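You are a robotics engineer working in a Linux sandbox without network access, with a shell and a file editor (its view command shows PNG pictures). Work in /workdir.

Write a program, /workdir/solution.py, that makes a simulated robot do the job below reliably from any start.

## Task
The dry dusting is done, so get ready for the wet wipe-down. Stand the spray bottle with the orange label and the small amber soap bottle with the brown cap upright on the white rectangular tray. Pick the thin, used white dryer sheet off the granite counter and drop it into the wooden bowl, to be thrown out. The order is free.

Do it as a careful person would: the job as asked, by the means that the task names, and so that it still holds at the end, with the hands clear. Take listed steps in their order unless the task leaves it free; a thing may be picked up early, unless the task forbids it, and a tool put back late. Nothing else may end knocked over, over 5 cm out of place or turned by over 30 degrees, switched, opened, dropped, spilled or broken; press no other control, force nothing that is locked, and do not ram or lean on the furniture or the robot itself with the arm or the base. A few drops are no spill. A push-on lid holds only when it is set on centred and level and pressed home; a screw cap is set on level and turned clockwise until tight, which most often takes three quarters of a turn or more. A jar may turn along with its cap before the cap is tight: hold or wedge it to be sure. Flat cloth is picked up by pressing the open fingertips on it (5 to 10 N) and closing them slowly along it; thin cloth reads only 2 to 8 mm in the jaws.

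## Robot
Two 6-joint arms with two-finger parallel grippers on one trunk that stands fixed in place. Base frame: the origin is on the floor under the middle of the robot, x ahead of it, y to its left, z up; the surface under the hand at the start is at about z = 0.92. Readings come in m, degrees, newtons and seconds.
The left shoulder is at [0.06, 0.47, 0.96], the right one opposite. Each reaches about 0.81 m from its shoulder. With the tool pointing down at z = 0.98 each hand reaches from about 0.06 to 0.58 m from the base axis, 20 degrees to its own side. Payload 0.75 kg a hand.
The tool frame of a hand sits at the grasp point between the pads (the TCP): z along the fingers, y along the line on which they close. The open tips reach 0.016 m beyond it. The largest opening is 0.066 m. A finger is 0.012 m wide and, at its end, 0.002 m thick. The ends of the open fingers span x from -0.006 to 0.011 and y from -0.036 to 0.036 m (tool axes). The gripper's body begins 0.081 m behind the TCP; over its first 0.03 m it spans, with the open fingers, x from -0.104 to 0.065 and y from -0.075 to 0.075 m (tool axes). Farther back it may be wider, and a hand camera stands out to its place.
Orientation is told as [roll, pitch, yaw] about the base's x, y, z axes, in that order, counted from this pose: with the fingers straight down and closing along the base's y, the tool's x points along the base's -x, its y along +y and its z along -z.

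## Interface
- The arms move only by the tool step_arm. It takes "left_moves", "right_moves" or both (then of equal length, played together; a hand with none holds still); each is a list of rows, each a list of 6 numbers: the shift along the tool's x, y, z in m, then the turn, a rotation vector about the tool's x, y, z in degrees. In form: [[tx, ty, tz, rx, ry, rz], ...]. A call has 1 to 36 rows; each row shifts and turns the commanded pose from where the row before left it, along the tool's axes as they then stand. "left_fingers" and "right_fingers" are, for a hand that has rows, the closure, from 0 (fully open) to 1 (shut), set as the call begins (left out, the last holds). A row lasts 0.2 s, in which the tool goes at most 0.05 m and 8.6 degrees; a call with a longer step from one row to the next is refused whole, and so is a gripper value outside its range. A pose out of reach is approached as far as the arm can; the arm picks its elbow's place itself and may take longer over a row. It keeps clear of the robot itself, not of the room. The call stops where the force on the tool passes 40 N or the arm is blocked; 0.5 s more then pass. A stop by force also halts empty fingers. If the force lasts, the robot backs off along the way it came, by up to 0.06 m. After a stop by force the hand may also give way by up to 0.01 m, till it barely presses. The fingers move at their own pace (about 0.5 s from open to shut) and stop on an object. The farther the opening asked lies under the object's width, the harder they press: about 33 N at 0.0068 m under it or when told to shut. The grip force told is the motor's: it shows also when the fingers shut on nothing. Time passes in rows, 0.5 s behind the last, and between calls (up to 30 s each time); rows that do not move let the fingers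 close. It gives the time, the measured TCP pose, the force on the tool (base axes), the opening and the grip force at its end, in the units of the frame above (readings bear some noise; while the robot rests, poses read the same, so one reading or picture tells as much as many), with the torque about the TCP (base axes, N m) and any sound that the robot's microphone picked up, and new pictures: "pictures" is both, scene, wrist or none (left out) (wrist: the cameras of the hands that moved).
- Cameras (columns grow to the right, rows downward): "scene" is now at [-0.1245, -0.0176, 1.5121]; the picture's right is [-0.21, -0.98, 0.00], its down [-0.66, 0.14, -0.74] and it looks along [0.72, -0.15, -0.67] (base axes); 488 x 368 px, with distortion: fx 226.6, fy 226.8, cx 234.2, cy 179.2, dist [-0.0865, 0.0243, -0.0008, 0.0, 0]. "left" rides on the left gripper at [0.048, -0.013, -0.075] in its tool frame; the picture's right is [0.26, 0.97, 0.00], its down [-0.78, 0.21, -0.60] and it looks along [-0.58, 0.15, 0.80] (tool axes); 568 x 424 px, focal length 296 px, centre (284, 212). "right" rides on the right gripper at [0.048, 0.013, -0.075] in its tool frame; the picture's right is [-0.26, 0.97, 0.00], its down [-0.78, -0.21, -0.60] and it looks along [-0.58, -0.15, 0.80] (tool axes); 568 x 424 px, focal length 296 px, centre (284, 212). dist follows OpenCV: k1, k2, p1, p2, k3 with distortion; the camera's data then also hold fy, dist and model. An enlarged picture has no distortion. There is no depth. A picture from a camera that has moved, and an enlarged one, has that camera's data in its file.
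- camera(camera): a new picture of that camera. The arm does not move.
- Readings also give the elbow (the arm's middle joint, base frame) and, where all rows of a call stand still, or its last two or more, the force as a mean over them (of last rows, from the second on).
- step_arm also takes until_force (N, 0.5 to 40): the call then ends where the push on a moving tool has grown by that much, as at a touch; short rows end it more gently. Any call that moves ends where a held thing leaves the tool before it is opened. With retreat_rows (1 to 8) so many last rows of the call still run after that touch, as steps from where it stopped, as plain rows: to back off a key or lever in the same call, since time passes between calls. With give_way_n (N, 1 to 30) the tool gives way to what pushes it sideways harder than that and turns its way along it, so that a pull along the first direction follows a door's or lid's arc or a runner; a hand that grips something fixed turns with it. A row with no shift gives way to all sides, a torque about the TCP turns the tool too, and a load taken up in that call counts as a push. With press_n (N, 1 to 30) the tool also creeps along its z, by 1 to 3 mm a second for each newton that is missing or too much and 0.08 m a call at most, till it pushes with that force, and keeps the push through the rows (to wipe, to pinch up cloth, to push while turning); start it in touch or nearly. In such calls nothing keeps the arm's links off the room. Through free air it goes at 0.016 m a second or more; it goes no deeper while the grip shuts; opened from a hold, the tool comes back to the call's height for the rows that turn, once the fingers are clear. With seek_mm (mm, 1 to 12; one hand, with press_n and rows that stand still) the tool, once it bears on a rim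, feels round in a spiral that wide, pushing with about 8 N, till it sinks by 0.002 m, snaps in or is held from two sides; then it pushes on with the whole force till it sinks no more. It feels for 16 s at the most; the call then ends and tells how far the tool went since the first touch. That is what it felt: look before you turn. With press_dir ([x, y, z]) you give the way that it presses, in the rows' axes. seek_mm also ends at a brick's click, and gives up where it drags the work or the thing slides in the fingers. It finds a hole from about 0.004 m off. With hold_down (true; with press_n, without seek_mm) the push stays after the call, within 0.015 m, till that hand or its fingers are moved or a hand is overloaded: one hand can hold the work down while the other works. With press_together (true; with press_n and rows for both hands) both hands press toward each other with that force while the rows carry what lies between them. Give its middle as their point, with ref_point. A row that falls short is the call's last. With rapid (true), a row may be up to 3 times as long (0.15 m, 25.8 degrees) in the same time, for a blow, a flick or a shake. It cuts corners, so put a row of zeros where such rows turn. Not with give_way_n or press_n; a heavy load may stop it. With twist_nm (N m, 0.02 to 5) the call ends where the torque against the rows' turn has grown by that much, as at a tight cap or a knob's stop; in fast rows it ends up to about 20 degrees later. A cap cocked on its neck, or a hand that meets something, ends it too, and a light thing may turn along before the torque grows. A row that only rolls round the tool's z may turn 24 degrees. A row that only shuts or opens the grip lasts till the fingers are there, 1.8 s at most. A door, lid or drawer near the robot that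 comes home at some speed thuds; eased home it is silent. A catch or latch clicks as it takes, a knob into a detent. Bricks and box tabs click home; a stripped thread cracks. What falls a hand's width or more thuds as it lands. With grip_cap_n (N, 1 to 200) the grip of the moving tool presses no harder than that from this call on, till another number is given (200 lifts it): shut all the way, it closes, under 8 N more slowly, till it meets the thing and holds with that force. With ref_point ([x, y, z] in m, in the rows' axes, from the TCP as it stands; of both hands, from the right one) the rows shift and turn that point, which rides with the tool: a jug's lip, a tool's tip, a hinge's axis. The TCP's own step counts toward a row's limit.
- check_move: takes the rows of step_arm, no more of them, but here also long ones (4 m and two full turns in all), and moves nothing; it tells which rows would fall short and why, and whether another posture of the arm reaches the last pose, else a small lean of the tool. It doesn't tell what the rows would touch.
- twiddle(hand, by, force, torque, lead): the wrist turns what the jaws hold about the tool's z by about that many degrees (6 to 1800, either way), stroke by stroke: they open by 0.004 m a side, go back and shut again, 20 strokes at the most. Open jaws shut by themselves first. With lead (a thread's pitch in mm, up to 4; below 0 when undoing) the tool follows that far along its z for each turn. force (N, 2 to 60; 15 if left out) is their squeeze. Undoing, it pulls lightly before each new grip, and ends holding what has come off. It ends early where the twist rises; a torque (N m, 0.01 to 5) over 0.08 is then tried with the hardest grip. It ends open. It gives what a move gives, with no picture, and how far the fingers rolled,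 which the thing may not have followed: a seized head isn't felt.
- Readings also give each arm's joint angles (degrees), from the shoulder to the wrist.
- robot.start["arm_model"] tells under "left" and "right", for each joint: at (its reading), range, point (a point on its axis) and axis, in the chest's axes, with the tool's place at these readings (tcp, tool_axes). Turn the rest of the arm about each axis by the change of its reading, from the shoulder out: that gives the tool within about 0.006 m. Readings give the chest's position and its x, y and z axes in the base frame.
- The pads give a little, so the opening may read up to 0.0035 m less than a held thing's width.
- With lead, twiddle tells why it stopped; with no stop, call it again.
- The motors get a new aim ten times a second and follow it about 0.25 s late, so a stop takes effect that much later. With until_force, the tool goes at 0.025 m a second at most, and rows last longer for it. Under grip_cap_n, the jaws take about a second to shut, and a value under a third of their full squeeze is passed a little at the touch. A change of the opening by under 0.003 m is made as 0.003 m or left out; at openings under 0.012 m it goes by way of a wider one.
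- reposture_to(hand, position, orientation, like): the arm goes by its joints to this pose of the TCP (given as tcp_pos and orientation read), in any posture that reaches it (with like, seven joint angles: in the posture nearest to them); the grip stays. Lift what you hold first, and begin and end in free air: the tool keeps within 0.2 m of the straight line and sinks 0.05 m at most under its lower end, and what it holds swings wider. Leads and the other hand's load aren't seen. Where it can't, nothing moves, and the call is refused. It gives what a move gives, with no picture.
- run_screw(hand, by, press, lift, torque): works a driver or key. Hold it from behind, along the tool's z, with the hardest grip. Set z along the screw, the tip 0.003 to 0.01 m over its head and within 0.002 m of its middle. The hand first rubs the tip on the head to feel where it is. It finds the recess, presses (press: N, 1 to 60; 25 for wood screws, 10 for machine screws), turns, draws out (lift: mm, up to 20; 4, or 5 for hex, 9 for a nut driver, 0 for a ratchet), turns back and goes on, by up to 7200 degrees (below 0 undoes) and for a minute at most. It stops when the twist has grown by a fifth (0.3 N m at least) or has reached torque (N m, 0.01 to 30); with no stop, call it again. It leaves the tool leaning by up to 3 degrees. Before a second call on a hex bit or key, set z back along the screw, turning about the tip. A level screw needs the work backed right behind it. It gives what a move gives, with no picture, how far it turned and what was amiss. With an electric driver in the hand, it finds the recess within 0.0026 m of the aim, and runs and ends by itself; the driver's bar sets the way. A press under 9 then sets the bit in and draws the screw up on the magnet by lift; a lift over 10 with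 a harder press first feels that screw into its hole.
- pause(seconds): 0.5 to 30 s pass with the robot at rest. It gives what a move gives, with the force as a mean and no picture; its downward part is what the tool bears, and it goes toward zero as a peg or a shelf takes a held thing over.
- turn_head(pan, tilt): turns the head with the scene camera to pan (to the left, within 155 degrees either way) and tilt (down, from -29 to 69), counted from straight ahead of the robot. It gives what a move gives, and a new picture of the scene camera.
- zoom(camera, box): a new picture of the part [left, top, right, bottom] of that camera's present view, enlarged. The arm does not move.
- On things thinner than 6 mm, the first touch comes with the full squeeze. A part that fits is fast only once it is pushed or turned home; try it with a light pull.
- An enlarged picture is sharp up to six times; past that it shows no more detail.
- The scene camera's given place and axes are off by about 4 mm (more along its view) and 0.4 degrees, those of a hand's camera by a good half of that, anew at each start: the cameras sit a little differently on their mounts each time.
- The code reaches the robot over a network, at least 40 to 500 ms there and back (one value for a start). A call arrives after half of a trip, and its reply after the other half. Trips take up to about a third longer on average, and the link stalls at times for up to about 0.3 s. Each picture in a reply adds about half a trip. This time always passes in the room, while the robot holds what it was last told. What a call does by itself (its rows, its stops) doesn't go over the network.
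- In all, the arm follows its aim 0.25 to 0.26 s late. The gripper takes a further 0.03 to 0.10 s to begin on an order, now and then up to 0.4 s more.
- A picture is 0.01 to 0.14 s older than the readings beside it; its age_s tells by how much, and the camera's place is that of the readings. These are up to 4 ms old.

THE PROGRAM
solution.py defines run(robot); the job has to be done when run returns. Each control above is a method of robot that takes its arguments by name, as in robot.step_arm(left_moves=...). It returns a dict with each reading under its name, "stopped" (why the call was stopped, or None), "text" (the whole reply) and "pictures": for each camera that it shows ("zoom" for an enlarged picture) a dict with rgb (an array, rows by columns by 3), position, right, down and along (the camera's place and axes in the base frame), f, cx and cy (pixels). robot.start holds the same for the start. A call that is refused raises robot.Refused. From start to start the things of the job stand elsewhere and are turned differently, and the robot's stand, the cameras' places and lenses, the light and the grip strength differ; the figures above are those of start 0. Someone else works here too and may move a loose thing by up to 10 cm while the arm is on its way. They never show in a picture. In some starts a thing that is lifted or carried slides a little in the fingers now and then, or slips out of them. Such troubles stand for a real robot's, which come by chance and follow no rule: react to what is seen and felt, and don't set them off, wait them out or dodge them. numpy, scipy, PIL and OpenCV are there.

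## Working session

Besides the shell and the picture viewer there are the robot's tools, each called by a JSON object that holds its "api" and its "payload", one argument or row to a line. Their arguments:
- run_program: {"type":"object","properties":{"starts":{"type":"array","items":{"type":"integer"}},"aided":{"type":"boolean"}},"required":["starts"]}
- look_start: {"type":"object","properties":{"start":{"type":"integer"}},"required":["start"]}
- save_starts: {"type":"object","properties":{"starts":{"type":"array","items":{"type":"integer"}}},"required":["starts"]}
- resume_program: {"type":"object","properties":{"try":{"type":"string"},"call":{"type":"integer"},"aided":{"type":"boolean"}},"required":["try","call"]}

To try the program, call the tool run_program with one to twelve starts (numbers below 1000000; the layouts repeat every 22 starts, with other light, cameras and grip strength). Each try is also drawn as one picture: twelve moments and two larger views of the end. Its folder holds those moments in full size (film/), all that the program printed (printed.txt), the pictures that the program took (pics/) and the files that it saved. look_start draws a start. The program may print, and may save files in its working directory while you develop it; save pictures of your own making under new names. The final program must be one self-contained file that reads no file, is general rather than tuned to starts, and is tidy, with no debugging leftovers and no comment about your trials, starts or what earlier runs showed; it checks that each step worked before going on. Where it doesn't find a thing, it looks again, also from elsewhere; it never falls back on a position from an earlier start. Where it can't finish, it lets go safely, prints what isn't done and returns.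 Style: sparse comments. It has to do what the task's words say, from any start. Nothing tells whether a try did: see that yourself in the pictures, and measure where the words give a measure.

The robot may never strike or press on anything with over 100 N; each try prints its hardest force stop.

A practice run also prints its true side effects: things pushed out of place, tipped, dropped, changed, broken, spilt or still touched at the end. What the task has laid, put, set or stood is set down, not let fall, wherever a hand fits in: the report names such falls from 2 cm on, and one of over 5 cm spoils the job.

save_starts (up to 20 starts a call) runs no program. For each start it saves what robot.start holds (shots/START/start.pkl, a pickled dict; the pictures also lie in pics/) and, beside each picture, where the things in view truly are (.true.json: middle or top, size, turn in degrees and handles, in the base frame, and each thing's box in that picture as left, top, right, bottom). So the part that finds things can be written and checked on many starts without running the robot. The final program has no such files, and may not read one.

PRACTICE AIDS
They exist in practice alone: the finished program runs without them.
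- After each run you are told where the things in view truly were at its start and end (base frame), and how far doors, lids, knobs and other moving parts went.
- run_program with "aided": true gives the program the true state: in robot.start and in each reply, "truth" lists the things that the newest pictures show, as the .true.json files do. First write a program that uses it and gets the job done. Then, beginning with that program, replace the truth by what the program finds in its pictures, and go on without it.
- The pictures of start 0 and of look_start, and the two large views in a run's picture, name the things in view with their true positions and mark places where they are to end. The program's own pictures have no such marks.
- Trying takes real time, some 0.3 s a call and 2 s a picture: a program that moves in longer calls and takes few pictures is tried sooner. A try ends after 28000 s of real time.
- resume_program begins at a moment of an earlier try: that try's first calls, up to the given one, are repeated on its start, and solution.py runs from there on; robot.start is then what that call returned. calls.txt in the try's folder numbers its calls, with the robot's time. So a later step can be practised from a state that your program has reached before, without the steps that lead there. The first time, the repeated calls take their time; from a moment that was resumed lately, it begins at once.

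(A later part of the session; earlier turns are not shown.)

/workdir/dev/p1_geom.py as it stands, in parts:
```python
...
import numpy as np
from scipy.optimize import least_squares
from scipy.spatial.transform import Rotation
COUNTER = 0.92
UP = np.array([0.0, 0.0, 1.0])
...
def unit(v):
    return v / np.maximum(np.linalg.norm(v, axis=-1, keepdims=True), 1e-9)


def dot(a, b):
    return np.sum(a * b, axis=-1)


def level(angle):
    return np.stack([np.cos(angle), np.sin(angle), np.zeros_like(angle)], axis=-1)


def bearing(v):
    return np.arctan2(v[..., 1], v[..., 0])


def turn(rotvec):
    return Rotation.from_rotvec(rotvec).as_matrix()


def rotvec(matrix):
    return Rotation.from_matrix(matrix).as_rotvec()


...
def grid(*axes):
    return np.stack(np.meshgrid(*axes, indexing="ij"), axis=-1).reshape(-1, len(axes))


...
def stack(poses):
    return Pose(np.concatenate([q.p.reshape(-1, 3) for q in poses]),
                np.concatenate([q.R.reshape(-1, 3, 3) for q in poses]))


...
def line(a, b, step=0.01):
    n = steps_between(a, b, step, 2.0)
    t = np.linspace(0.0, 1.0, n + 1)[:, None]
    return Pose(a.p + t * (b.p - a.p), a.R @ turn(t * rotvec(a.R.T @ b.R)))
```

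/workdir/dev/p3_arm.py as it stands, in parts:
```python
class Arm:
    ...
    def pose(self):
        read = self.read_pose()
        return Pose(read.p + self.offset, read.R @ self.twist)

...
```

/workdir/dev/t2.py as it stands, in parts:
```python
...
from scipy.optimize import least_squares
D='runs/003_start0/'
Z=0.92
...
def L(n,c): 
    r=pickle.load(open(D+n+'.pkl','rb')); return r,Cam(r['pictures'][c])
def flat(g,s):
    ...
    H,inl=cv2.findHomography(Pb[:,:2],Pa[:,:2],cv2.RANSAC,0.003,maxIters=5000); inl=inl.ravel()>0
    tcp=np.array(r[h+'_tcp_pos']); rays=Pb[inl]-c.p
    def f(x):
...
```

View /workdir/pics/a.png

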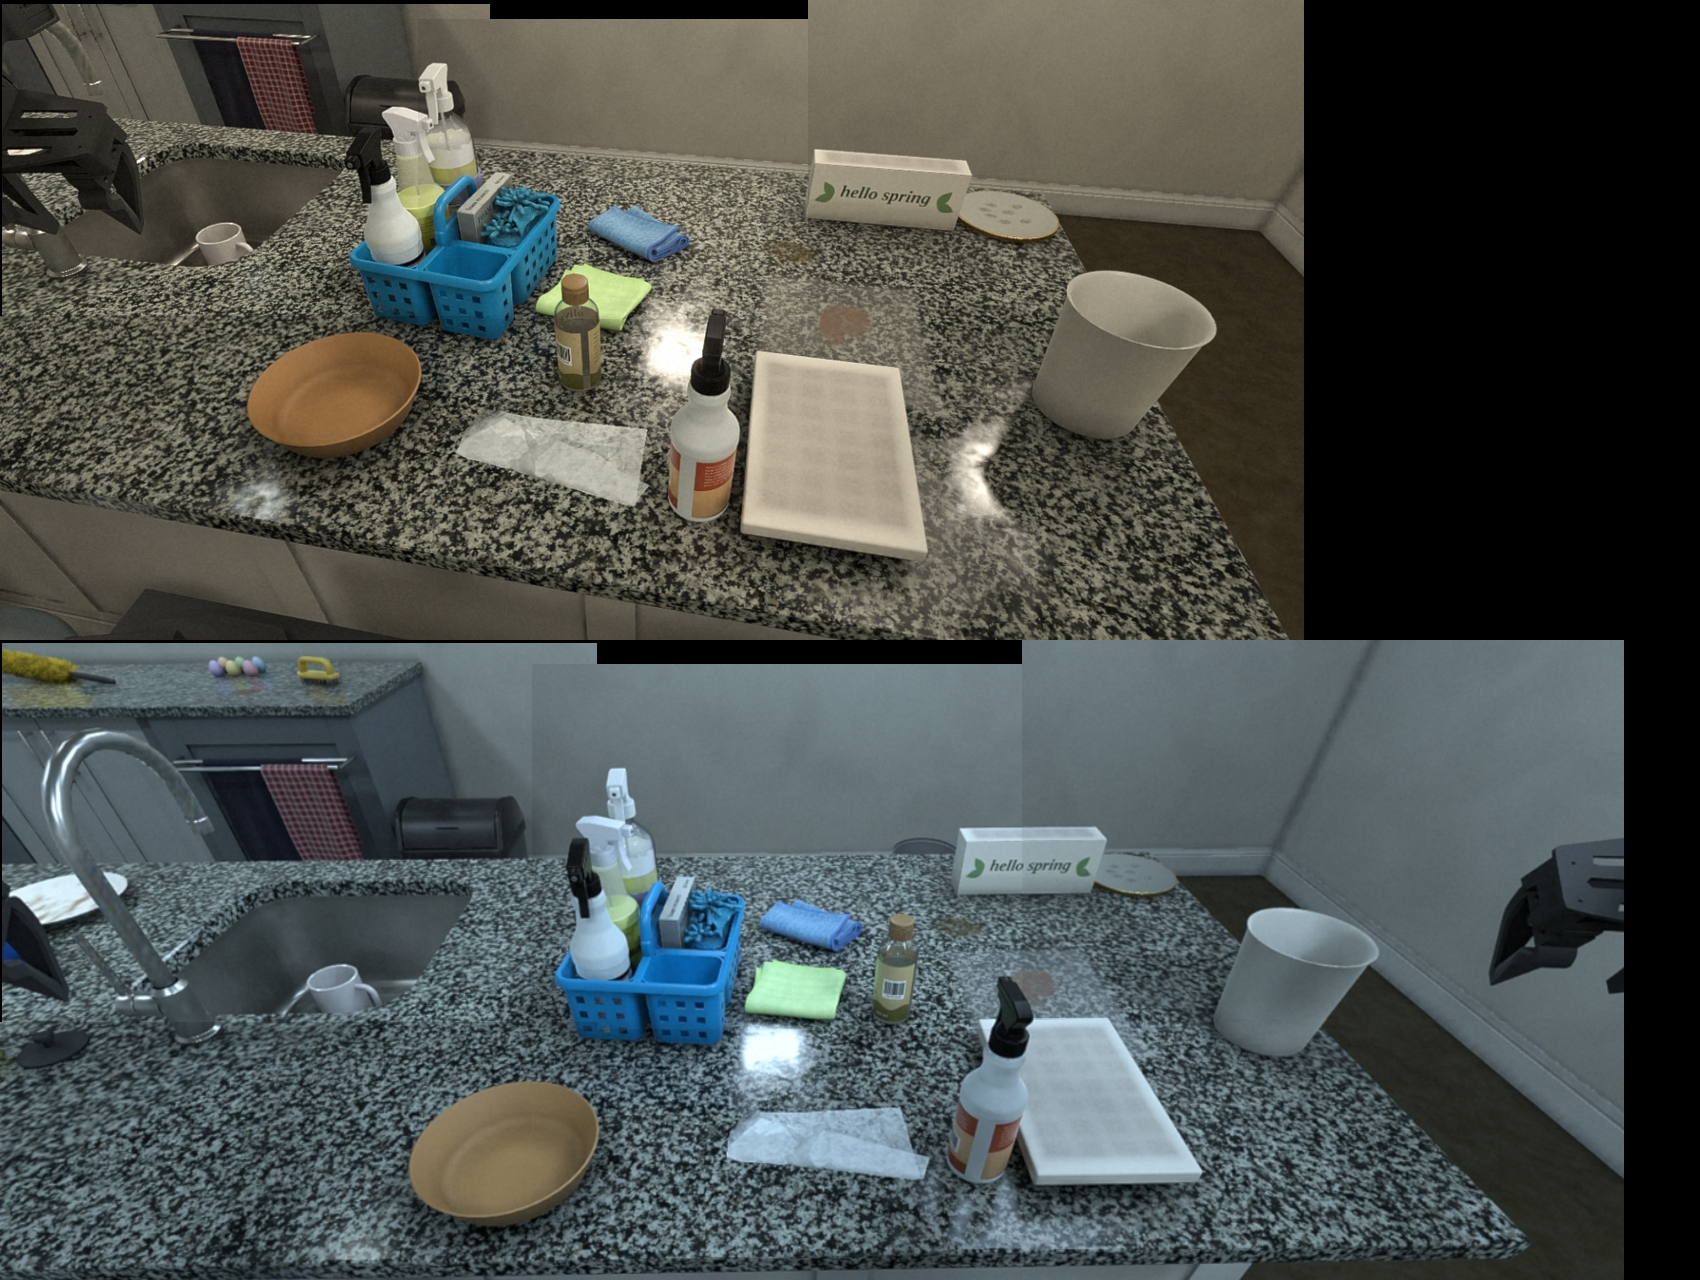

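View /workdir/pics/b.png

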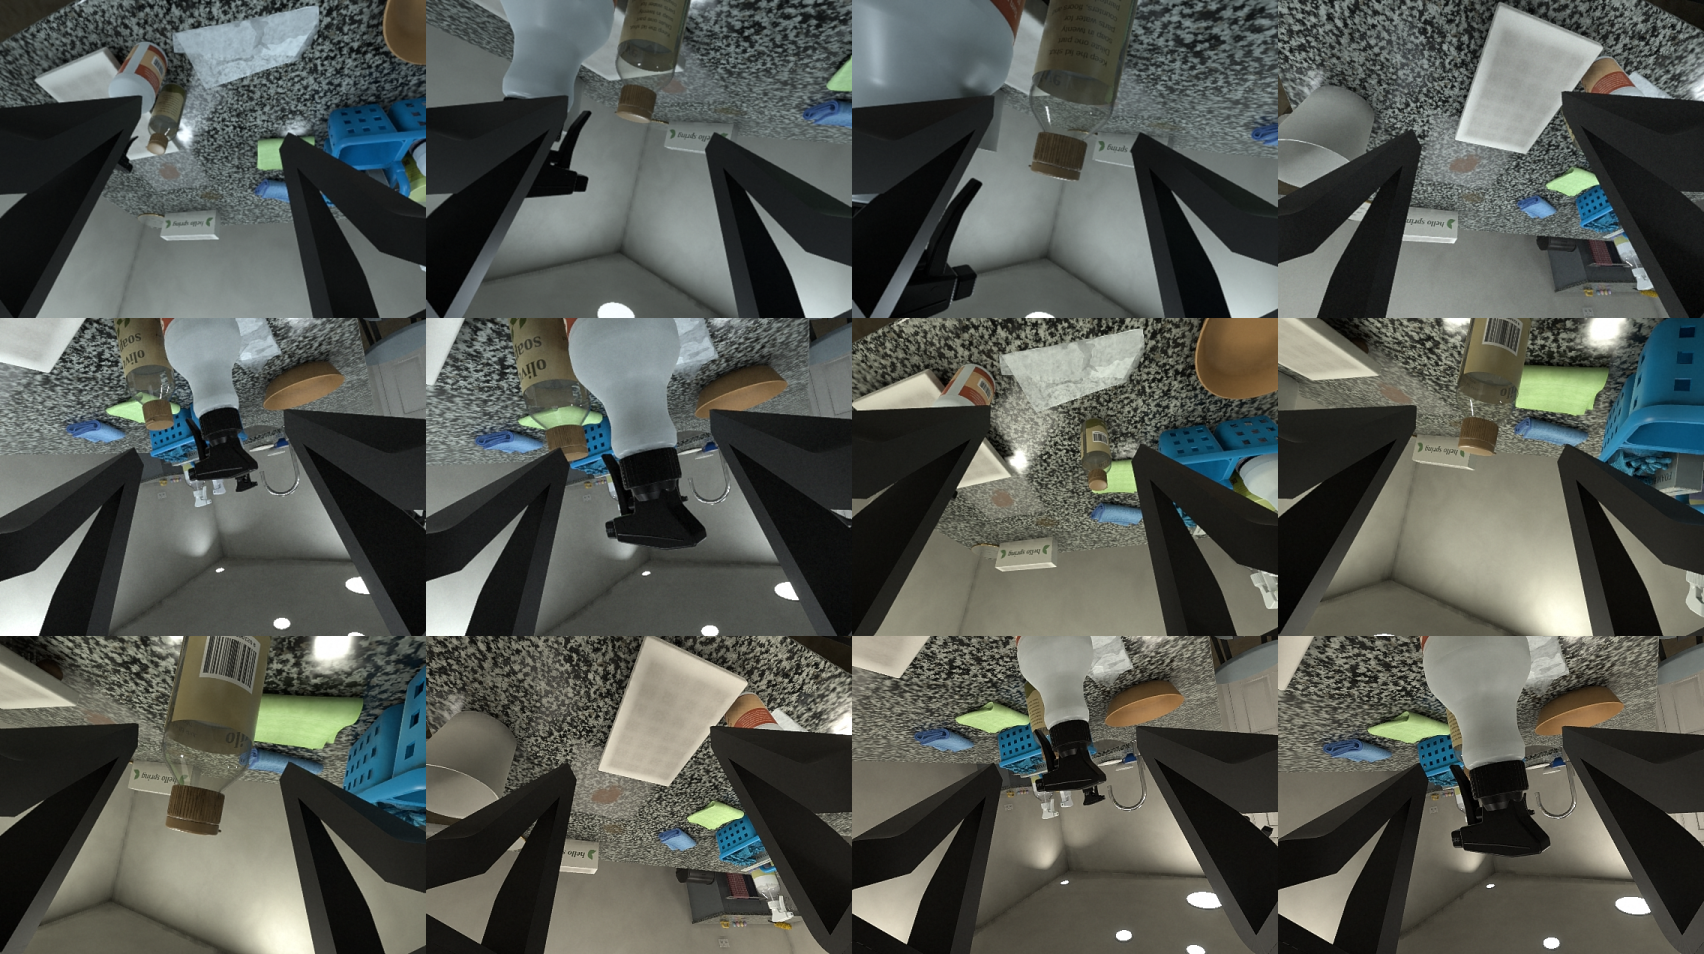

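```bash
cd /workdir; cat > dev/p2_view.py <<'E'

class View:
    """A picture with its pinhole camera."""

    def __init__(self, picture):
        self.rgb = np.ascontiguousarray(picture["rgb"])
        self.eye = np.array(picture["position"], float)
        self.axes = turn(rotvec(np.array([picture[k] for k in ("right", "down", "along")], float).T))
        self.f, self.centre = picture["f"], np.array([picture["cx"], picture["cy"]])
        self.hidden = np.zeros(self.rgb.shape[:2], np.uint8)
        self.maps = {}

    @classmethod
    def stitched(cls, tiles, f=650.0):
        low = np.min([-np.array([t["cx"], t["cy"]]) / t["f"] for t in tiles], axis=0)
        high = np.max([(t["rgb"].shape[1::-1] - np.array([t["cx"], t["cy"]])) / t["f"] for t in tiles], axis=0)
        width, height = (int(n) for n in (high - low) * f)
        canvas = np.zeros((height, width, 3), np.uint8)
        for t in tiles:
            k = f / t["f"]
            warp = np.array([[k, 0, -low[0] * f - k * t["cx"]], [0, k, -low[1] * f - k * t["cy"]]])
            cv2.warpAffine(np.ascontiguousarray(t["rgb"]), warp, (width, height), canvas,
                           cv2.INTER_LINEAR, cv2.BORDER_TRANSPARENT)
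        return cls({**tiles[0], "rgb": canvas, "f": f, "cx": -low[0] * f, "cy": -low[1] * f})

    def project(self, points):
        local = (points - self.eye) @ self.axes
        return self.centre + self.f * local[..., :2] / np.maximum(local[..., 2:], 1e-4)

    def rays(self, pixels):
        flat = (pixels - self.centre) / self.f
        return np.concatenate([flat, np.ones_like(flat[..., :1])], axis=-1) @ self.axes.T

    def hit(self, pixels, z):
        rays = self.rays(pixels)
        return self.eye + rays * (z - self.eye[2]) / np.minimum(rays[..., 2:], -1e-3)

    def sample(self, image, points, outside=0.0):
        """The image's values at a two-dimensional array of points."""
        pixels = np.clip(self.project(points), -9, 9000).astype(np.float32)
        return cv2.remap(image, pixels, None, cv2.INTER_LINEAR, borderValue=(outside,) * 4)

    def move(self, pivot, shift, rotation):
        self.eye = pivot + shift + rotation @ (self.eye - pivot)
        self.axes = rotation @ self.axes


class Chart:
    """A grid of points on a level plane, for seeing it from straight above."""

    def __init__(self, low, high, cell, z=COUNTER):
        self.low, self.cell, self.z = np.array(low[:2], float), cell, z
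        xs, ys = (np.arange(low[i], high[i], cell) for i in (0, 1))
        self.points = grid(xs, ys, [z]).reshape(len(xs), len(ys), 3)

    def at(self, columns_rows):
        xy = self.low + self.cell * np.asarray(columns_rows, float)[..., ::-1]
        return np.concatenate([xy, np.full_like(xy[..., :1], self.z)], axis=-1)


def blur(image, sigma):
    return cv2.GaussianBlur(image, (0, 0), sigma)


def speckles(view, chart):
    """Places and descriptors of the granite's flecks."""
    grey = view.sample(cv2.cvtColor(view.rgb, cv2.COLOR_RGB2GRAY).astype(np.float32), chart.points)
    detail = blur(grey, 1.0) - blur(grey, 8.0)
    even = np.clip(128 + 55 * detail / np.sqrt(blur(detail ** 2, 8.0) + 16), 0, 255).astype(np.uint8)
    sift = cv2.SIFT_create(contrastThreshold=0.03)
    keys = list({k.pt: k for k in sift.detect(even)}.values())
    for key in keys:
        key.angle = 0
    keys, descriptors = sift.compute(even, keys)
    return chart.at(np.array([k.pt for k in keys]).reshape(-1, 2)), descriptors


class Granite:
    """The counter's pattern as the scene camera sees it."""

    def __init__(self, view):
        self.points, self.descriptors = speckles(view, Chart((0.2, -0.8), (1.05, 0.85), 0.0015))

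    def register(self, view, pivot):
        """Corrects a hand camera's pose. Returns the shift and rotation about the pivot and the
        matched places, or None."""
        middle = view.eye + 0.28 * level(bearing(view.axes[:, 2]))
        points, descriptors = speckles(view, Chart(middle - 0.32, middle + 0.32, 0.0015))
        near = np.abs(self.points - middle)[:, :2].max(axis=1) < 0.42
        if len(points) < 30 or near.sum() < 30:
            return None
        known = self.points[near]
        gate = np.uint8(cdist(points, known) < 0.11)
        pairs = cv2.BFMatcher().knnMatch(descriptors, self.descriptors[near], 2, mask=gate)
        good = [p[0] for p in pairs if len(p) == 2 and p[0].distance < 0.85 * p[1].distance]
        if len(good) < 20:
            return None
        seen, known = points[[m.queryIdx for m in good]], known[[m.trainIdx for m in good]]
        _, agree = cv2.findHomography(seen[:, :2], known[:, :2], cv2.RANSAC, 0.003, maxIters=5000)
        if agree is None or agree.sum() < 20:
            return None
        seen, known = seen[agree.ravel() > 0], known[agree.ravel() > 0]

        def misfit(x):
            rotation = turn(x[3:])
            eye, rays = pivot + x[:3] + rotation @ (view.eye - pivot), (seen - view.eye) @ rotation.T
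            landed = eye + rays * (COUNTER - eye[2]) / rays[:, 2:]
            return np.r_[1000 * (landed - known)[:, :2].ravel(), x[:3] / 0.01, x[3:] / 0.05]

        fit = least_squares(misfit, np.zeros(6), loss="soft_l1", x_scale=0.01)
        shift, rotation = fit.x[:3], turn(fit.x[3:])
        if np.linalg.norm(shift) > 0.05 or np.linalg.norm(fit.x[3:]) > 0.25 or np.median(np.abs(fit.fun)) > 1.5:
            return None
        view.move(pivot, shift, rotation)
        return shift, rotation, known

E
sed -i 's/^from scipy.optimize import least_squares/from scipy.optimize import least_squares\nfrom scipy.spatial.distance import cdist/' dev/p1_geom.py
cat > dev/t4.py <<'E'
import pickle,time
for f in ('p1_geom','p2_view'): exec(open(f'dev/{f}.py').read())
out=[]
for s in (1,10,18,5):
    d=pickle.load(open(f'runs/004_start{s}/data.pkl','rb'))
    t=time.time(); sc=View.stitched(d['tiles']); G=Granite(sc); print(s,len(G.points),round(time.time()-t,2))
    for name,side,pic,p,R in d['wrist']:
        v=View(pic); t=time.time(); r=G.register(v,p)
        if r is None: print('  ',name,side,None); continue
        print('  ',name,side,len(r[2]),(r[0]*1000).round(1),np.degrees(rotvec(r[1])).round(1),'tool',np.degrees(R.T@rotvec(r[1])).round(1),round(time.time()-t,2))
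E
python3 dev/t4.py
```

```text
1 11124 0.48
   survey left 1195 [ -8.2 -11.1   1.2] [-2.9 -1.  -1.2] tool [ 2.1 -2.5  0.7] 0.18
   soap bottle left 409 [-5.6 -8.1  7.6] [-2.8 -1.2  0.2] tool [ 0.4 -2.9 -0.8] 0.12
   soap bottle left 266 [-3.  -8.3  6.6] [-2.8 -1.3  0.4] tool [ 0.2 -2.9 -0.9] 0.1
   survey right 1023 [ 0.3 -5.7  1.4] [ 0.1 -0.1 -0.1] tool [-0.  -0.2  0.1] 0.17
   surface spray bottle right 300 [-1.8 -3.5  2.9] [ 0.2 -0.  -0.1] tool [ 0.  -0.2  0.1] 0.1
   surface spray bottle right 287 [-0.8 -3.7  2.4] [0.3 0.  0.1] tool [-0.1 -0.2  0.1] 0.09
10 11013 0.39
   survey left 1104 [ 8.6  6.2 -4.1] [1.  0.4 0.7] tool [-0.8  0.9 -0.5] 0.19
   soap bottle left 340 [ 7.   0.  -5.1] [ 1.3  0.7 -0.2] tool [-0.3  1.3  0.7] 0.11
   soap bottle left 245 [ 6.8  0.2 -4.2] [ 1.3  0.8 -0.4] tool [-0.1  1.3  0.8] 0.1
   survey right 1182 [3.2 1.8 4.5] [ 0.4 -0.9  2.1] tool [-0.4 -1.1 -2.1] 0.17
   surface spray bottle right 430 [-0.5  1.   4.5] [ 0.2 -1.9  1.6] tool [-0.3 -1.1 -2.2] 0.12
   surface spray bottle right 408 [-1.1  0.9  4.4] [ 0.3 -1.9  1.7] tool [-0.4 -1.2 -2.2] 0.11
18 10439 0.34
   survey left 1111 [0.1 3.  7. ] [-2.   2.  -0.5] tool [ 2.8  0.5 -0.2] 0.13
   survey right 835 [ 7.6 -3.3 11.5] [-0.6 -5.1 -2.5] tool [ 4.  -3.8  1.6] 0.17
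   surface spray bottle right 276 [ 2.7 -7.4 10.4] [-1.8 -4.6  0.1] tool [ 2.5 -2.6 -3.4] 0.11
   surface spray bottle right 326 [ 1.5 -3.8  9.1] [-1.6 -4.4  1.4] tool [ 1.3 -2.6 -4. ] 0.11
5 9881 0.3
   survey left 857 [-1.4 -5.5  3.1] [-1.5 -2.1 -0.3] tool [ 0.1 -2.6  0.2] 0.11
   soap bottle left 229 [ 0.6 -2.6  6.1] [-0.2 -2.7 -0.1] tool [-0.6 -2.5  0.8] 0.1
   soap bottle left 184 [ 0.6 -3.4  6.3] [-0.2 -2.7 -0.1] tool [-0.6 -2.5  0.8] 0.09
   survey right 907 [ 2.4 -9.   3.2] [-1.5  1.9  2.7] tool [-0.6  2.3 -2.7] 0.19
   surface spray bottle right 242 [ 4.9 -7.4 -2.6] [-2.   0.6  1.3] tool [-0.7  2.  -1.3] 0.1
   surface spray bottle right 267 [ 5.6 -7.2 -3.5] [-2.   0.6  1.2] tool [-0.6  2.  -1.2] 0.09
```

```bash
cd /workdir; cat > dev/t5.py <<'E'
import pickle,time
for f in ('p1_geom','p2_view'): exec(open(f'dev/{f}.py').read())
D='runs/003_start0/'
L=lambda n:pickle.load(open(D+n+'.pkl','rb'))
# put the scene camera on the truth first, by the tray's corners and the bottles
ref=View(L('z_all')['pictures']['zoom']); zs=View(L('z_spray')['pictures']['zoom']); zo=View(L('z_soap')['pictures']['zoom'])
obs=[(zs,[0.6,-0.265,0.96],[206,88]),(zs,[0.6,-0.435,0.96],[385,73]),(zs,[0.34,-0.265,0.96],[296,302]),(zo,[0.553,-0.05,1.069],[221,92]),(zs,[0.39,-0.22,0.92],[212,294])]
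def f(x):
    o=[]
    for v,P,uv in obs:
        e,a=v.eye,v.axes; v.move(e,x[:3],turn(x[3:])); o+=list(v.project(np.array(P))-uv); v.eye,v.axes=e,a
    return np.r_[o,x[:3]/0.004,x[3:]/0.007]
x=least_squares(f,np.zeros(6)).x; print(x.round(4),f(x).round(1))
for v in (ref,zs,zo): v.move(v.eye,x[:3],turn(x[3:]))
G=Granite(ref); out=[]
for n,h,c in [('w1','right',[0.39,-0.22,0.92]),('w3','right',[0.39,-0.22,0.92]),('w2','right',[0.39,-0.22,0.92]),('l0','left',[0.553,-0.05,0.92])]:
    r=L(n); v=View(r['pictures'][h]); q=G.register(v,np.array(r[h+'_tcp_pos'])); print(q[0].round(4))
    c=np.array(c); side=unit(np.cross(c-v.eye,UP))
    S,H=np.meshgrid(np.arange(-0.055,0.055,1/3000),np.arange(0.235,-0.01,-1/3000))
    im=v.sample(v.rgb,c+S[...,None]*side+H[...,None]*UP).copy()
    for k in range(0,24,1):
        y=int((0.235-k/100)*3000); cv2.line(im,(0,y),(25 if k%5 else 60,y),(255,255,0),1)
        if k%2==0: cv2.putText(im,str(k),(2,y-2),0,0.4,(255,255,0))
    for k in range(-5,6): x_=int((k/100+0.055)*3000); cv2.line(im,(x_,0),(x_,im.shape[0]),(0,255,255) if k==0 else (0,120,120),1)
    out.append(im); print(n,'eye height',(v.eye[2]-0.92).round(3),'range',np.linalg.norm((v.eye-c)[:2]).round(3))
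cv2.imwrite('pics/a.png',np.hstack(out)[...,::-1])
E
python3 dev/t5.py
```

```text
[ 0.0027 -0.0055 -0.0054 -0.0099 -0.0003 -0.0013] [-1.  -1.1  0.2 -0.1  0.6 -0.2  1.   0.9 -1.1  0.1  0.7 -1.4 -1.3 -1.4
 -0.  -0.2]
[0.0016 0.004  0.0039]
w1 eye height 0.19 range 0.233
[-0.      0.0014 -0.0019]
w3 eye height 0.211 range 0.229
[0.0015 0.0039 0.0015]
w2 eye height 0.188 range 0.163
[0.0013 0.0058 0.0038]
l0 eye height 0.17 range 0.23
```

View /workdir/pics/a.png

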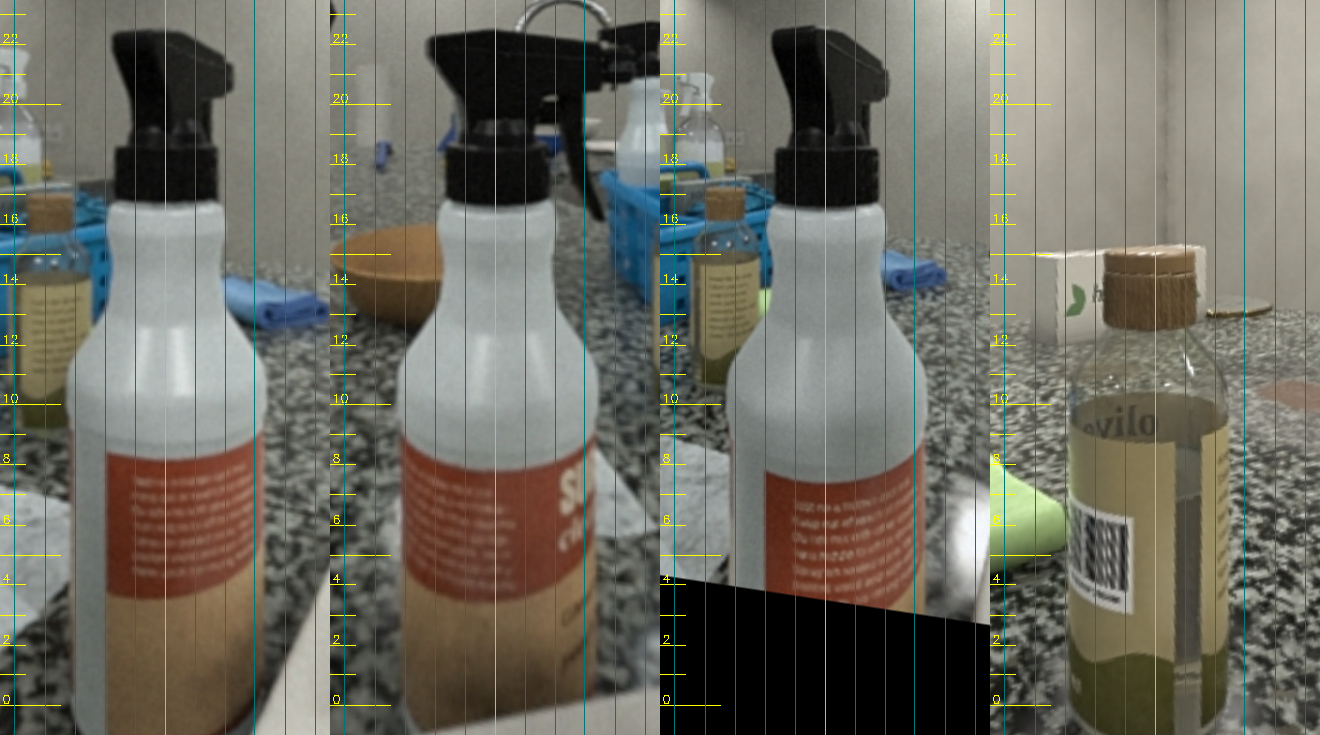

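```bash
cd /workdir
cat > dev/t6.py <<'E'
import pickle,time,json
for f in ('p1_geom','p2_view'): exec(open(f'dev/{f}.py').read())
def feats(rgb,g):
    c=blur(rgb.astype(np.float32),0.8)/g; l=c.mean(2)
    return np.dstack([l,(c[...,0]-c[...,1])/(l+.05),(c[...,1]-c[...,2])/(l+.05)]).astype(np.float32)
def gran(v,pts): 
    return np.median(v.sample(blur(v.rgb.astype(np.float32),5),pts[None],np.nan)[0],axis=0)
for s in (1,10,18,5):
    d=pickle.load(open(f'runs/004_start{s}/data.pkl','rb')); T=d['truth']
    sc=View.stitched(d['tiles']); G=Granite(sc)
    m=(np.abs(G.points[:,1])<0.5)&(G.points[:,0]>0.32)&(G.points[:,0]<0.8)
    views=[('scene',sc,G.points[m])]
    for name,side,pic,p,R in d['wrist']:
        v=View(pic); r=G.register(v,p)
        if name=='survey': views.append((side,v,r[2]))
    for n,v,pts in views:
        g=gran(v,pts); F=feats(v.rgb,g); o=f'{s} {n} g={g.round()} '
        tr=np.array(T['decor riser']['centre'])
        for k,c,sp in [('tray',tr+[0,-.02,.02],.04),('sheet',np.array(T['used dryer sheet']['centre']),.025),('bowl',np.array(T['wooden bowl']['centre']),.03),('bin',tr+[.145-.05,-.305+.03,.04],.015),('neck',np.array(T['surface spray bottle']['centre'])+[-.01,0,.025],.008)]:
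            P=c+grid(np.linspace(-sp,sp,9),np.linspace(-sp,sp,9),[0]); x=v.sample(F,P[None],np.nan)[0]
            if np.isfinite(x).all() and np.median(x[:,0])>.6: o+=f'{k} '+' '.join(f'{q:.2f}' for q in np.median(x,0))+' | '
        print(o)
E
python3 dev/t6.py
```

```text
1 scene g=[84. 93. 92.] tray 1.77 0.05 0.01 | sheet 1.96 -0.00 -0.04 | bowl 1.09 0.34 0.30 | bin 1.07 0.03 0.03 | neck 1.86 -0.00 -0.04 | 
1 left g=[81. 91. 91.] sheet 1.95 0.01 -0.06 | neck 1.72 0.01 -0.05 | 
1 right g=[ 93. 101.  98.] tray 1.67 0.05 -0.00 | bin 1.10 0.03 0.01 | 
10 scene g=[95. 93. 80.] tray 1.82 0.04 -0.01 | sheet 1.97 -0.02 -0.07 | bowl 1.13 0.33 0.30 | bin 1.05 0.03 0.02 | neck 1.94 -0.02 -0.06 | 
10 left g=[92. 95. 82.] sheet 2.06 -0.01 -0.07 | 
10 right g=[98. 98. 87.] tray 1.71 0.04 -0.01 | bin 1.02 0.03 0.02 | 
18 scene g=[78. 93. 98.] tray 1.87 0.06 -0.00 | sheet 2.01 0.01 -0.05 | bowl 1.30 0.35 0.29 | bin 1.21 0.04 0.01 | neck 1.68 0.00 -0.04 | 
18 left g=[81. 90. 92.] bowl 1.32 0.32 0.29 | 
18 right g=[74. 78. 78.] tray 2.08 0.06 -0.00 | sheet 2.09 -0.00 -0.06 | neck 2.01 0.00 -0.05 | 
5 scene g=[90. 97. 99.] tray 1.94 0.05 0.01 | sheet 2.09 -0.01 -0.05 | bowl 1.19 0.33 0.30 | bin 1.20 0.03 0.02 | neck 2.00 -0.01 -0.04 | 
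5 left g=[86. 96. 98.] sheet 2.08 -0.00 -0.05 | neck 1.71 0.00 -0.04 | 
5 right g=[92. 97. 96.] tray 2.08 0.05 -0.01 | bin 1.09 0.02 0.01 | 
```

```bash
cd /workdir; cat > dev/p2b_find.py <<'E'

def ramp(x, zero, one):
    return np.clip((x - zero) / (one - zero), 0.0, 1.0)


def disc(radius):
    return cv2.getStructuringElement(cv2.MORPH_ELLIPSE, (2 * radius + 1,) * 2)


def classify(view, granite_points):
    """Rates each pixel for the colours of the job, taking the granite as neutral grey."""
    rgb = view.rgb.astype(np.float32)
    grey = np.nanmedian(view.sample(blur(rgb, 5), granite_points[None], np.nan)[0], axis=0)
    rgb = blur(rgb, 0.9) / grey
    light = rgb.mean(axis=2)
    a, b = ((rgb[..., i] - rgb[..., i + 1]) / (light + 0.05) for i in (0, 1))
    hue, strength = np.degrees(np.arctan2(b, a)), np.hypot(a, b)

    def tint(low, high, least):
        return ramp(hue, low - 5, low + 5) * ramp(hue, high + 5, high - 5) * ramp(strength, 0.6 * least, least)

    plain = cv2.morphologyEx(light, cv2.MORPH_OPEN, disc(4))
    neutral = ramp(strength, 0.2, 0.13)
    pale = ramp(plain, 1.15, 1.45) * neutral
    warmth = blur(a + b, 1.5)
    view.maps = {
        "red": tint(-5, 25, 0.55), "brown": tint(25, 53, 0.28), "tan": tint(53, 95, 0.2),
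        "blue": tint(-170, -125, 0.5), "black": ramp(cv2.dilate(light, disc(1)), 0.65, 0.4),
        "white": ramp(plain, 0.8, 1.2) * neutral * ramp(warmth, 0.03, -0.02),
        "sheet": pale * ramp(warmth, 0.01, -0.02), "tray": pale * ramp(warmth, -0.01, 0.02),
        "glare": ramp(view.rgb.min(axis=2), 235.0, 248.0)}
    view.maps = {name: image.astype(np.float32) for name, image in view.maps.items()}


def contrast(view, colour, inside, outside):
    """For each candidate, how much more of a colour shows inside its outline than outside, and
    the share of it that is in sight."""
    image = np.where(view.hidden > 0, np.float32(np.nan), view.maps[colour])
    means, share = [], None
    for points in (inside, outside):
        values = np.concatenate([view.sample(image, points[i:i + 30000], np.nan) for i in range(0, len(points), 30000)])
        seen = np.isfinite(values).sum(axis=1)
        means.append(np.nansum(values, axis=1) / np.maximum(seen, 0.3 * values.shape[1]))
        share = seen / values.shape[1] if share is None else share
    return means[0], means[1], share


def climb(score, start, steps, rounds=4):
    """Pattern search for the parameters with the best score."""
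    best, steps = np.array(start, float), np.array(steps, float)
    moves = grid(*[[0, -1, 1, -2, 2] if len(best) < 4 else [0, -1, 1]] * len(best))
    for _ in range(rounds):
        for _ in range(6):
            tried = best + moves * steps
            winner = int(np.argmax(score(tried)))
            best = tried[winner]
            if winner == 0:
                break
        steps = steps / 2
    return best


@dataclass(frozen=True)
class Kind:
    """Shape and colours of a bottle, by height over its foot. The first two bands identify it."""
    name: str
    profile: tuple
    bands: tuple
    grip_height: float
    dips: tuple
    nozzle: bool = False

    @property
    def height(self):
        return self.profile[-1][0]

    def radius(self, height):
        return np.interp(height, *np.transpose(self.profile))


SPRAY = Kind("spray bottle",
             ((0, .032), (.11, .032), (.122, .026), (.135, .02), (.146, .018), (.16, .019), (.168, .0172),
              (.186, .0172), (.19, .011), (.223, .011)),
             (("red", .056, .097), ("white", .097, .167), ("black", .168, .186), ("brown", .012, .056)),
             grip_height=0.147, dips=(20, 30, 38), nozzle=True)
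SOAP = Kind("soap bottle",
            ((0, .026), (.105, .026), (.122, .014), (.127, .0152), (.15, .0152)),
            (("tan", .008, .097), ("brown", .127, .15)),
            grip_height=0.078, dips=(20, 28, 36, 44))


@dataclass
class Bottle:
    kind: Kind
    foot: np.ndarray
    axis: np.ndarray
    nozzle: np.ndarray = None
    score: float = 0.0

    @property
    def upright(self):
        return self.axis[2] > 0.9

    def at(self, height):
        return self.foot + np.multiply.outer(height, self.axis)


def band_scores(view, kind, feet, axes, margin):
    """Per candidate and band: colour inside the outline, outside it, and the share in sight."""
    axes = np.broadcast_to(axes, feet.shape)
    results = []
    for colour, low, high in kind.bands:
        to_eye = view.eye - (feet + axes * (low + high) / 2)
        side = unit(np.cross(axes, to_eye))
        front = np.cross(side, axes)
        distance = np.maximum(dot(to_eye, front), 0.05)
        widen = 1 / np.sqrt(1 - (kind.radius((low + high) / 2) / distance) ** 2)
        frame = np.stack([axes, side * widen[:, None], front], axis=1)
        heights = np.linspace(low + margin, high - margin, 8)
        arc = np.linspace(-0.8, 0.8, 7)

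        def outline(grow):
            rims = [np.c_[heights, sign * (kind.radius(heights) + grow), 0 * heights] for sign in (-1, 1)]
            ends = [np.c_[0 * arc + end, arc * r, np.sqrt(1 - arc ** 2) * r]
                    for end, r in ((low - grow, kind.radius(low)), (high + grow, kind.radius(high)))]
            return np.concatenate(rims + ends)

        inner, outer = outline(-margin), outline(margin)
        outside = feet[:, None] + outer @ frame
        if high == kind.height:
            from_top = dot(view.eye - feet, axes) > high
            far_rim = feet[:, None] + (outer[-len(arc):] * [1, 1, -1]) @ frame
            outside[from_top, -len(arc):] = far_rim[from_top]
        results.append(contrast(view, colour, feet[:, None] + inner @ frame, outside))
    return np.array(results).transpose(1, 2, 0)


def outline_fit(view, kind, feet, axes, margin):
    inside, outside, _ = band_scores(view, kind, feet, axes, margin)
    return (inside - 0.8 * outside).mean(axis=1)


def likeness(view, kind, feet, axes):
    inside, outside, _ = band_scores(view, kind, feet, axes, 0.005)
    marks = np.clip(inside - 0.5 * outside, 0.0, 1.0)
    return np.sqrt(marks[:, 0] * marks[:, 1])


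def support(points, tray):
    """Height of what lies under these places."""
    if tray is None:
        return np.full(np.shape(points)[:-1], COUNTER)
    return np.where(tray.margin(points) > 0, Tray.TOP, COUNTER)


def find_bottle(view, kind, tray, near=None, reach=0.13, lying=False):
    """The bottle that best fits the picture, in the whole work area or near a place."""
    low, high = ((0.2, -0.65), (0.85, 0.7)) if near is None else (near[:2] - reach, near[:2] + reach)
    colour, bottom, top = kind.bands[0]
    middle, body = (bottom + top) / 2, kind.radius(0)

    def posed(params, floor=None):
        spots = np.c_[params[:, :2], np.zeros(len(params))]
        spots[:, 2] = support(spots, tray) if floor is None else floor
        if not lying:
            return spots, np.broadcast_to(UP, spots.shape)
        axes = level(params[:, 2])
        return spots + body * UP - middle * axes, axes

    params = Chart(low, high, 0.006).points.reshape(-1, 3)
    feet, axes = posed(params)
    params = params[view.sample(blur(view.maps[colour], 4), (feet + middle * axes).reshape(-1, 1, 3)[:32000])[:, 0] > 0.15]
    if not len(params):
        return None
    if lying:
        params = np.concatenate([params + [0, 0, angle] for angle in np.radians(np.arange(0, 360, 12))])
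    else:
        params = params[:, :2]
    best = params[np.argmax(likeness(view, kind, *posed(params)))]
    floor = support(best, tray)
    for margin, step in ((0.004, 0.003), (0.002, 0.001)):
        best = climb(lambda p: outline_fit(view, kind, *posed(p, floor), margin), best,
                     [step, step, 15 * step][:len(best)], 2)
    feet, axes = posed(best[None], floor)
    return Bottle(kind, feet[0], axes[0].copy(), score=float(likeness(view, kind, feet, axes)[0]))


@dataclass
class Tray:
    middle: np.ndarray
    yaw: float
    score: float = 0.0
    HALF = np.array([0.13, 0.085])
    TOP = COUNTER + 0.039

    def local(self, points):
        return (np.asarray(points)[..., :2] - self.middle[:2]) @ turn(UP * self.yaw)[:2, :2]

    def margin(self, points):
        """How far inside the tray's edge these places are."""
        return (self.HALF - np.abs(self.local(points))).min(axis=-1)

    def spot(self, along, across):
        return self.middle + along * level(self.yaw) + across * level(self.yaw + np.pi / 2)


def find_tray(view, near=None):
    t = np.linspace(-0.92, 0.92, 14)
    edge = np.concatenate([np.c_[t * 0 + s, t] for s in (-1, 1)] + [np.c_[t, t * 0 + s] for s in (-1, 1)])
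    normals = np.trunc(edge)
    field = grid(t[::3], t[::3]) * 0.8

    def score(params, margin):
        middles = np.c_[params[:, :2], np.full(len(params), Tray.TOP)]
        frames = np.stack([level(params[:, 2]), level(params[:, 2] + np.pi / 2)], axis=1)
        rim, out = middles[:, None] + (edge * Tray.HALF) @ frames, normals @ frames
        rim[..., 2] -= 0.016 * (dot(view.eye - rim, out) > 0)
        inside = np.concatenate([rim - margin * out, middles[:, None] + (field * Tray.HALF) @ frames], axis=1)
        within, beyond, _ = contrast(view, "tray", inside, rim + margin * out)
        return within - beyond

    low, high = ((0.25, -0.6), (0.75, 0.6)) if near is None else (near[:2] - 0.14, near[:2] + 0.14)
    spots = Chart(low, high, 0.012, Tray.TOP).points.reshape(-1, 3)
    spots = spots[view.sample(blur(np.maximum(view.maps["tray"], view.hidden), 15), spots[:, None])[:, 0] > 0.4]
    if not len(spots):
        return None
    params = np.concatenate([spots * [1, 1, 0] + UP * yaw for yaw in np.radians(np.arange(-90, 90, 10))])
    best = params[np.argmax(score(params, 0.015))]
    for margin in (0.008, 0.003):
        best = climb(lambda p: score(p, margin), best, [margin / 2, margin / 2, 4 * margin], 2)
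    return Tray(np.r_[best[:2], Tray.TOP], best[2], float(score(best[None], 0.008)[0]))


@dataclass
class Bowl:
    middle: np.ndarray
    score: float = 0.0
    RADIUS = 0.094
    RIM = COUNTER + 0.052


def find_bowl(view, near=None):
    def score(params, margin):
        middles = np.c_[params, np.full(len(params), Bowl.RIM)]
        away = bearing(middles - view.eye)[:, None]
        ring, far = level(away + np.linspace(-np.pi, np.pi, 41)[1:]), level(away + np.linspace(-2.1, 2.1, 30))
        within, beyond, _ = contrast(view, "brown", middles[:, None] + (Bowl.RADIUS - margin) * ring,
                                     middles[:, None] + (Bowl.RADIUS + margin) * far)
        return within - beyond

    low, high = ((0.2, -0.6), (0.75, 0.75)) if near is None else (near[:2] - 0.14, near[:2] + 0.14)
    params = Chart(low, high, 0.01).points.reshape(-1, 3)[:, :2]
    best = climb(lambda p: score(p, 0.004), params[np.argmax(score(params, 0.012))], [0.004, 0.004], 3)
    return Bowl(np.r_[best, Bowl.RIM], float(score(best[None], 0.008)[0]))

E
cat > dev/t7.py <<'E'
import pickle,time,json
for f in ('p1_geom','p2_view','p2b_find'): exec(open(f'dev/{f}.py').read())
def cmap(v):
    col={'red':(255,0,0),'brown':(255,128,0),'tan':(255,255,0),'blue':(0,0,255),'black':(60,0,60),'white':(0,150,150),'sheet':(0,100,100),'tray':(200,150,255)}
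    return np.clip(sum(v.maps[k][...,None]*np.array(c) for k,c in col.items()),0,255).astype(np.uint8)
ims=[];sims=[]
for s in (1,10,18,5):
    d=pickle.load(open(f'runs/004_start{s}/data.pkl','rb')); T=d['truth']
    sc=View.stitched(d['tiles']); G=Granite(sc)
    m=(np.abs(G.points[:,1])<0.5)&(G.points[:,0]>0.32)&(G.points[:,0]<0.8)
    classify(sc,G.points[m]); t=time.time()
    tray=find_tray(sc); bowl=find_bowl(sc)
    e=lambda p,n:((p-T[n]['centre'])[:2]*1000).round(1)
    print(s,'tray',e(tray.middle,'decor riser'),round(np.degrees(tray.yaw),1),round(tray.score,2),'bowl',e(bowl.middle,'wooden bowl'),round(bowl.score,2),round(time.time()-t,2))
    views=[('scene',sc)]
    for name,side,pic,p,R in d['wrist']:
        v=View(pic); r=G.register(v,p); classify(v,r[2]); views.append((name+' '+side,v))
        if s in(1,10): ims.append(cv2.resize(cmap(v),None,fx=.6,fy=.6,interpolation=cv2.INTER_AREA))
    for n,v in views:
        o=f'   {n:28s}'; t=time.time()
        for k,nm in ((SPRAY,'surface spray bottle'),(SOAP,'soap bottle')):
            b=find_bottle(v,k,tray); l=find_bottle(v,k,tray,lying=True)
            o+=f' | {k.name[:4]} '+('none' if b is None else f'{e(b.foot,nm)} {b.score:.2f}')+' ly '+('none' if l is None else f'{l.score:.2f}')
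        print(o,round(time.time()-t,2))
    if s==18: sims=cmap(sc)[130:600,100:1460]
W=np.vstack([np.hstack(ims[i:i+4]) for i in (0,4,8)]); sims=cv2.resize(sims,(W.shape[1],sims.shape[0]))
cv2.imwrite('pics/a.png',np.vstack([sims,W])[...,::-1])
E
python3 dev/t7.py
```

```text
1 tray [ 3.5 -8.5] 0.2 1.0 bowl [-2. -5.] 1.0 0.14
   scene                        | spra [ 1.5 -5. ] 0.46 ly 0.31 | soap [-141.  -561.5] 0.32 ly 0.33 0.6
   survey left                  | spra [-2.  -2.5] 0.25 ly 0.30 | soap [ 0.  -5.5] 0.73 ly 0.53 0.16
   soap bottle left             | spra none ly none | soap [ 0.  -5.5] 0.84 ly 0.24 0.08
   soap bottle left             | spra [ 14.5 -13.5] 0.00 ly none | soap [ 0.  -5.5] 0.81 ly 0.26 0.14
   survey right                 | spra [-31.  -5.] 0.13 ly 0.41 | soap [-202.  -29.] 0.02 ly 0.22 0.13
   surface spray bottle right   | spra [-1.  -1.5] 0.45 ly 0.24 | soap [ 1.5 -3. ] 0.80 ly 0.48 0.15
   surface spray bottle right   | spra [-18.5 -56.5] 0.00 ly 0.17 | soap [ 1.5 -4.5] 0.69 ly 0.49 0.15
10 tray [6.8 2.3] -0.1 0.77 bowl [-2. -2.] 1.0 0.11
   scene                        | spra [4.5 2.5] 0.45 ly 0.35 | soap [2.5 0.5] 0.72 ly 0.57 0.48
   survey left                  | spra [-3. 16.] 0.05 ly 0.26 | soap [1. 2.] 0.68 ly 0.44 0.19
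   soap bottle left             | spra none ly none | soap [-1.5  2.5] 0.84 ly 0.21 0.1
   soap bottle left             | spra none ly none | soap [1.  2.5] 0.77 ly 0.00 0.13
   survey right                 | spra [-28.   2.] 0.15 ly 0.30 | soap [-265.5 -190.5] 0.00 ly 0.21 0.13
   surface spray bottle right   | spra none ly 0.00 | soap [-1.5  2.5] 0.35 ly 0.14 0.15
   surface spray bottle right   | spra [2.  2.5] 0.00 ly 0.00 | soap [18.5 21.5] 0.26 ly 0.14 0.16
18 tray [ 13.5 -18.5] -0.2 0.66 bowl [12. -2.] 1.0 0.13
   scene                        | spra [-12.   8.] 0.37 ly 0.40 | soap [ 26.  -11.5] 0.95 ly 0.32 0.33
   survey left                  | spra none ly none | soap [ 27.  -19.5] 0.82 ly 0.37 0.17
   survey right                 | spra [-17.   -1.5] 0.27 ly 0.37 | soap [31.  -9.5] 0.70 ly 0.42 0.17
   surface spray bottle right   | spra none ly none | soap [ 20.5 -10.5] 0.80 ly 0.35 0.12
   surface spray bottle right   | spra none ly none | soap [63.5 -1. ] 0.81 ly 0.16 0.1
5 tray [ 7.  -4.5] 0.6 0.94 bowl [-3.  1.] 1.0 0.15
   scene                        | spra [-24.5   5. ] 0.35 ly 0.37 | soap [1.  0.5] 0.76 ly 0.59 0.83
   survey left                  | spra [19.5 18. ] 0.12 ly 0.32 | soap [1. 2.] 0.64 ly 0.44 0.21
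   soap bottle left             | spra none ly none | soap [1.5 0.5] 0.63 ly 0.00 0.08
   soap bottle left             | spra none ly none | soap [1.5 1.5] 0.48 ly 0.00 0.11
   survey right                 | spra none ly none | soap [6.  1.5] 0.66 ly 0.34 0.18
   surface spray bottle right   | spra [3. 3.] 0.69 ly 0.40 | soap [3. 4.] 0.48 ly 0.16 0.19
   surface spray bottle right   | spra [ 1.5 -0.5] 0.70 ly 0.40 | soap [6. 6.] 0.30 ly 0.00 0.19
```

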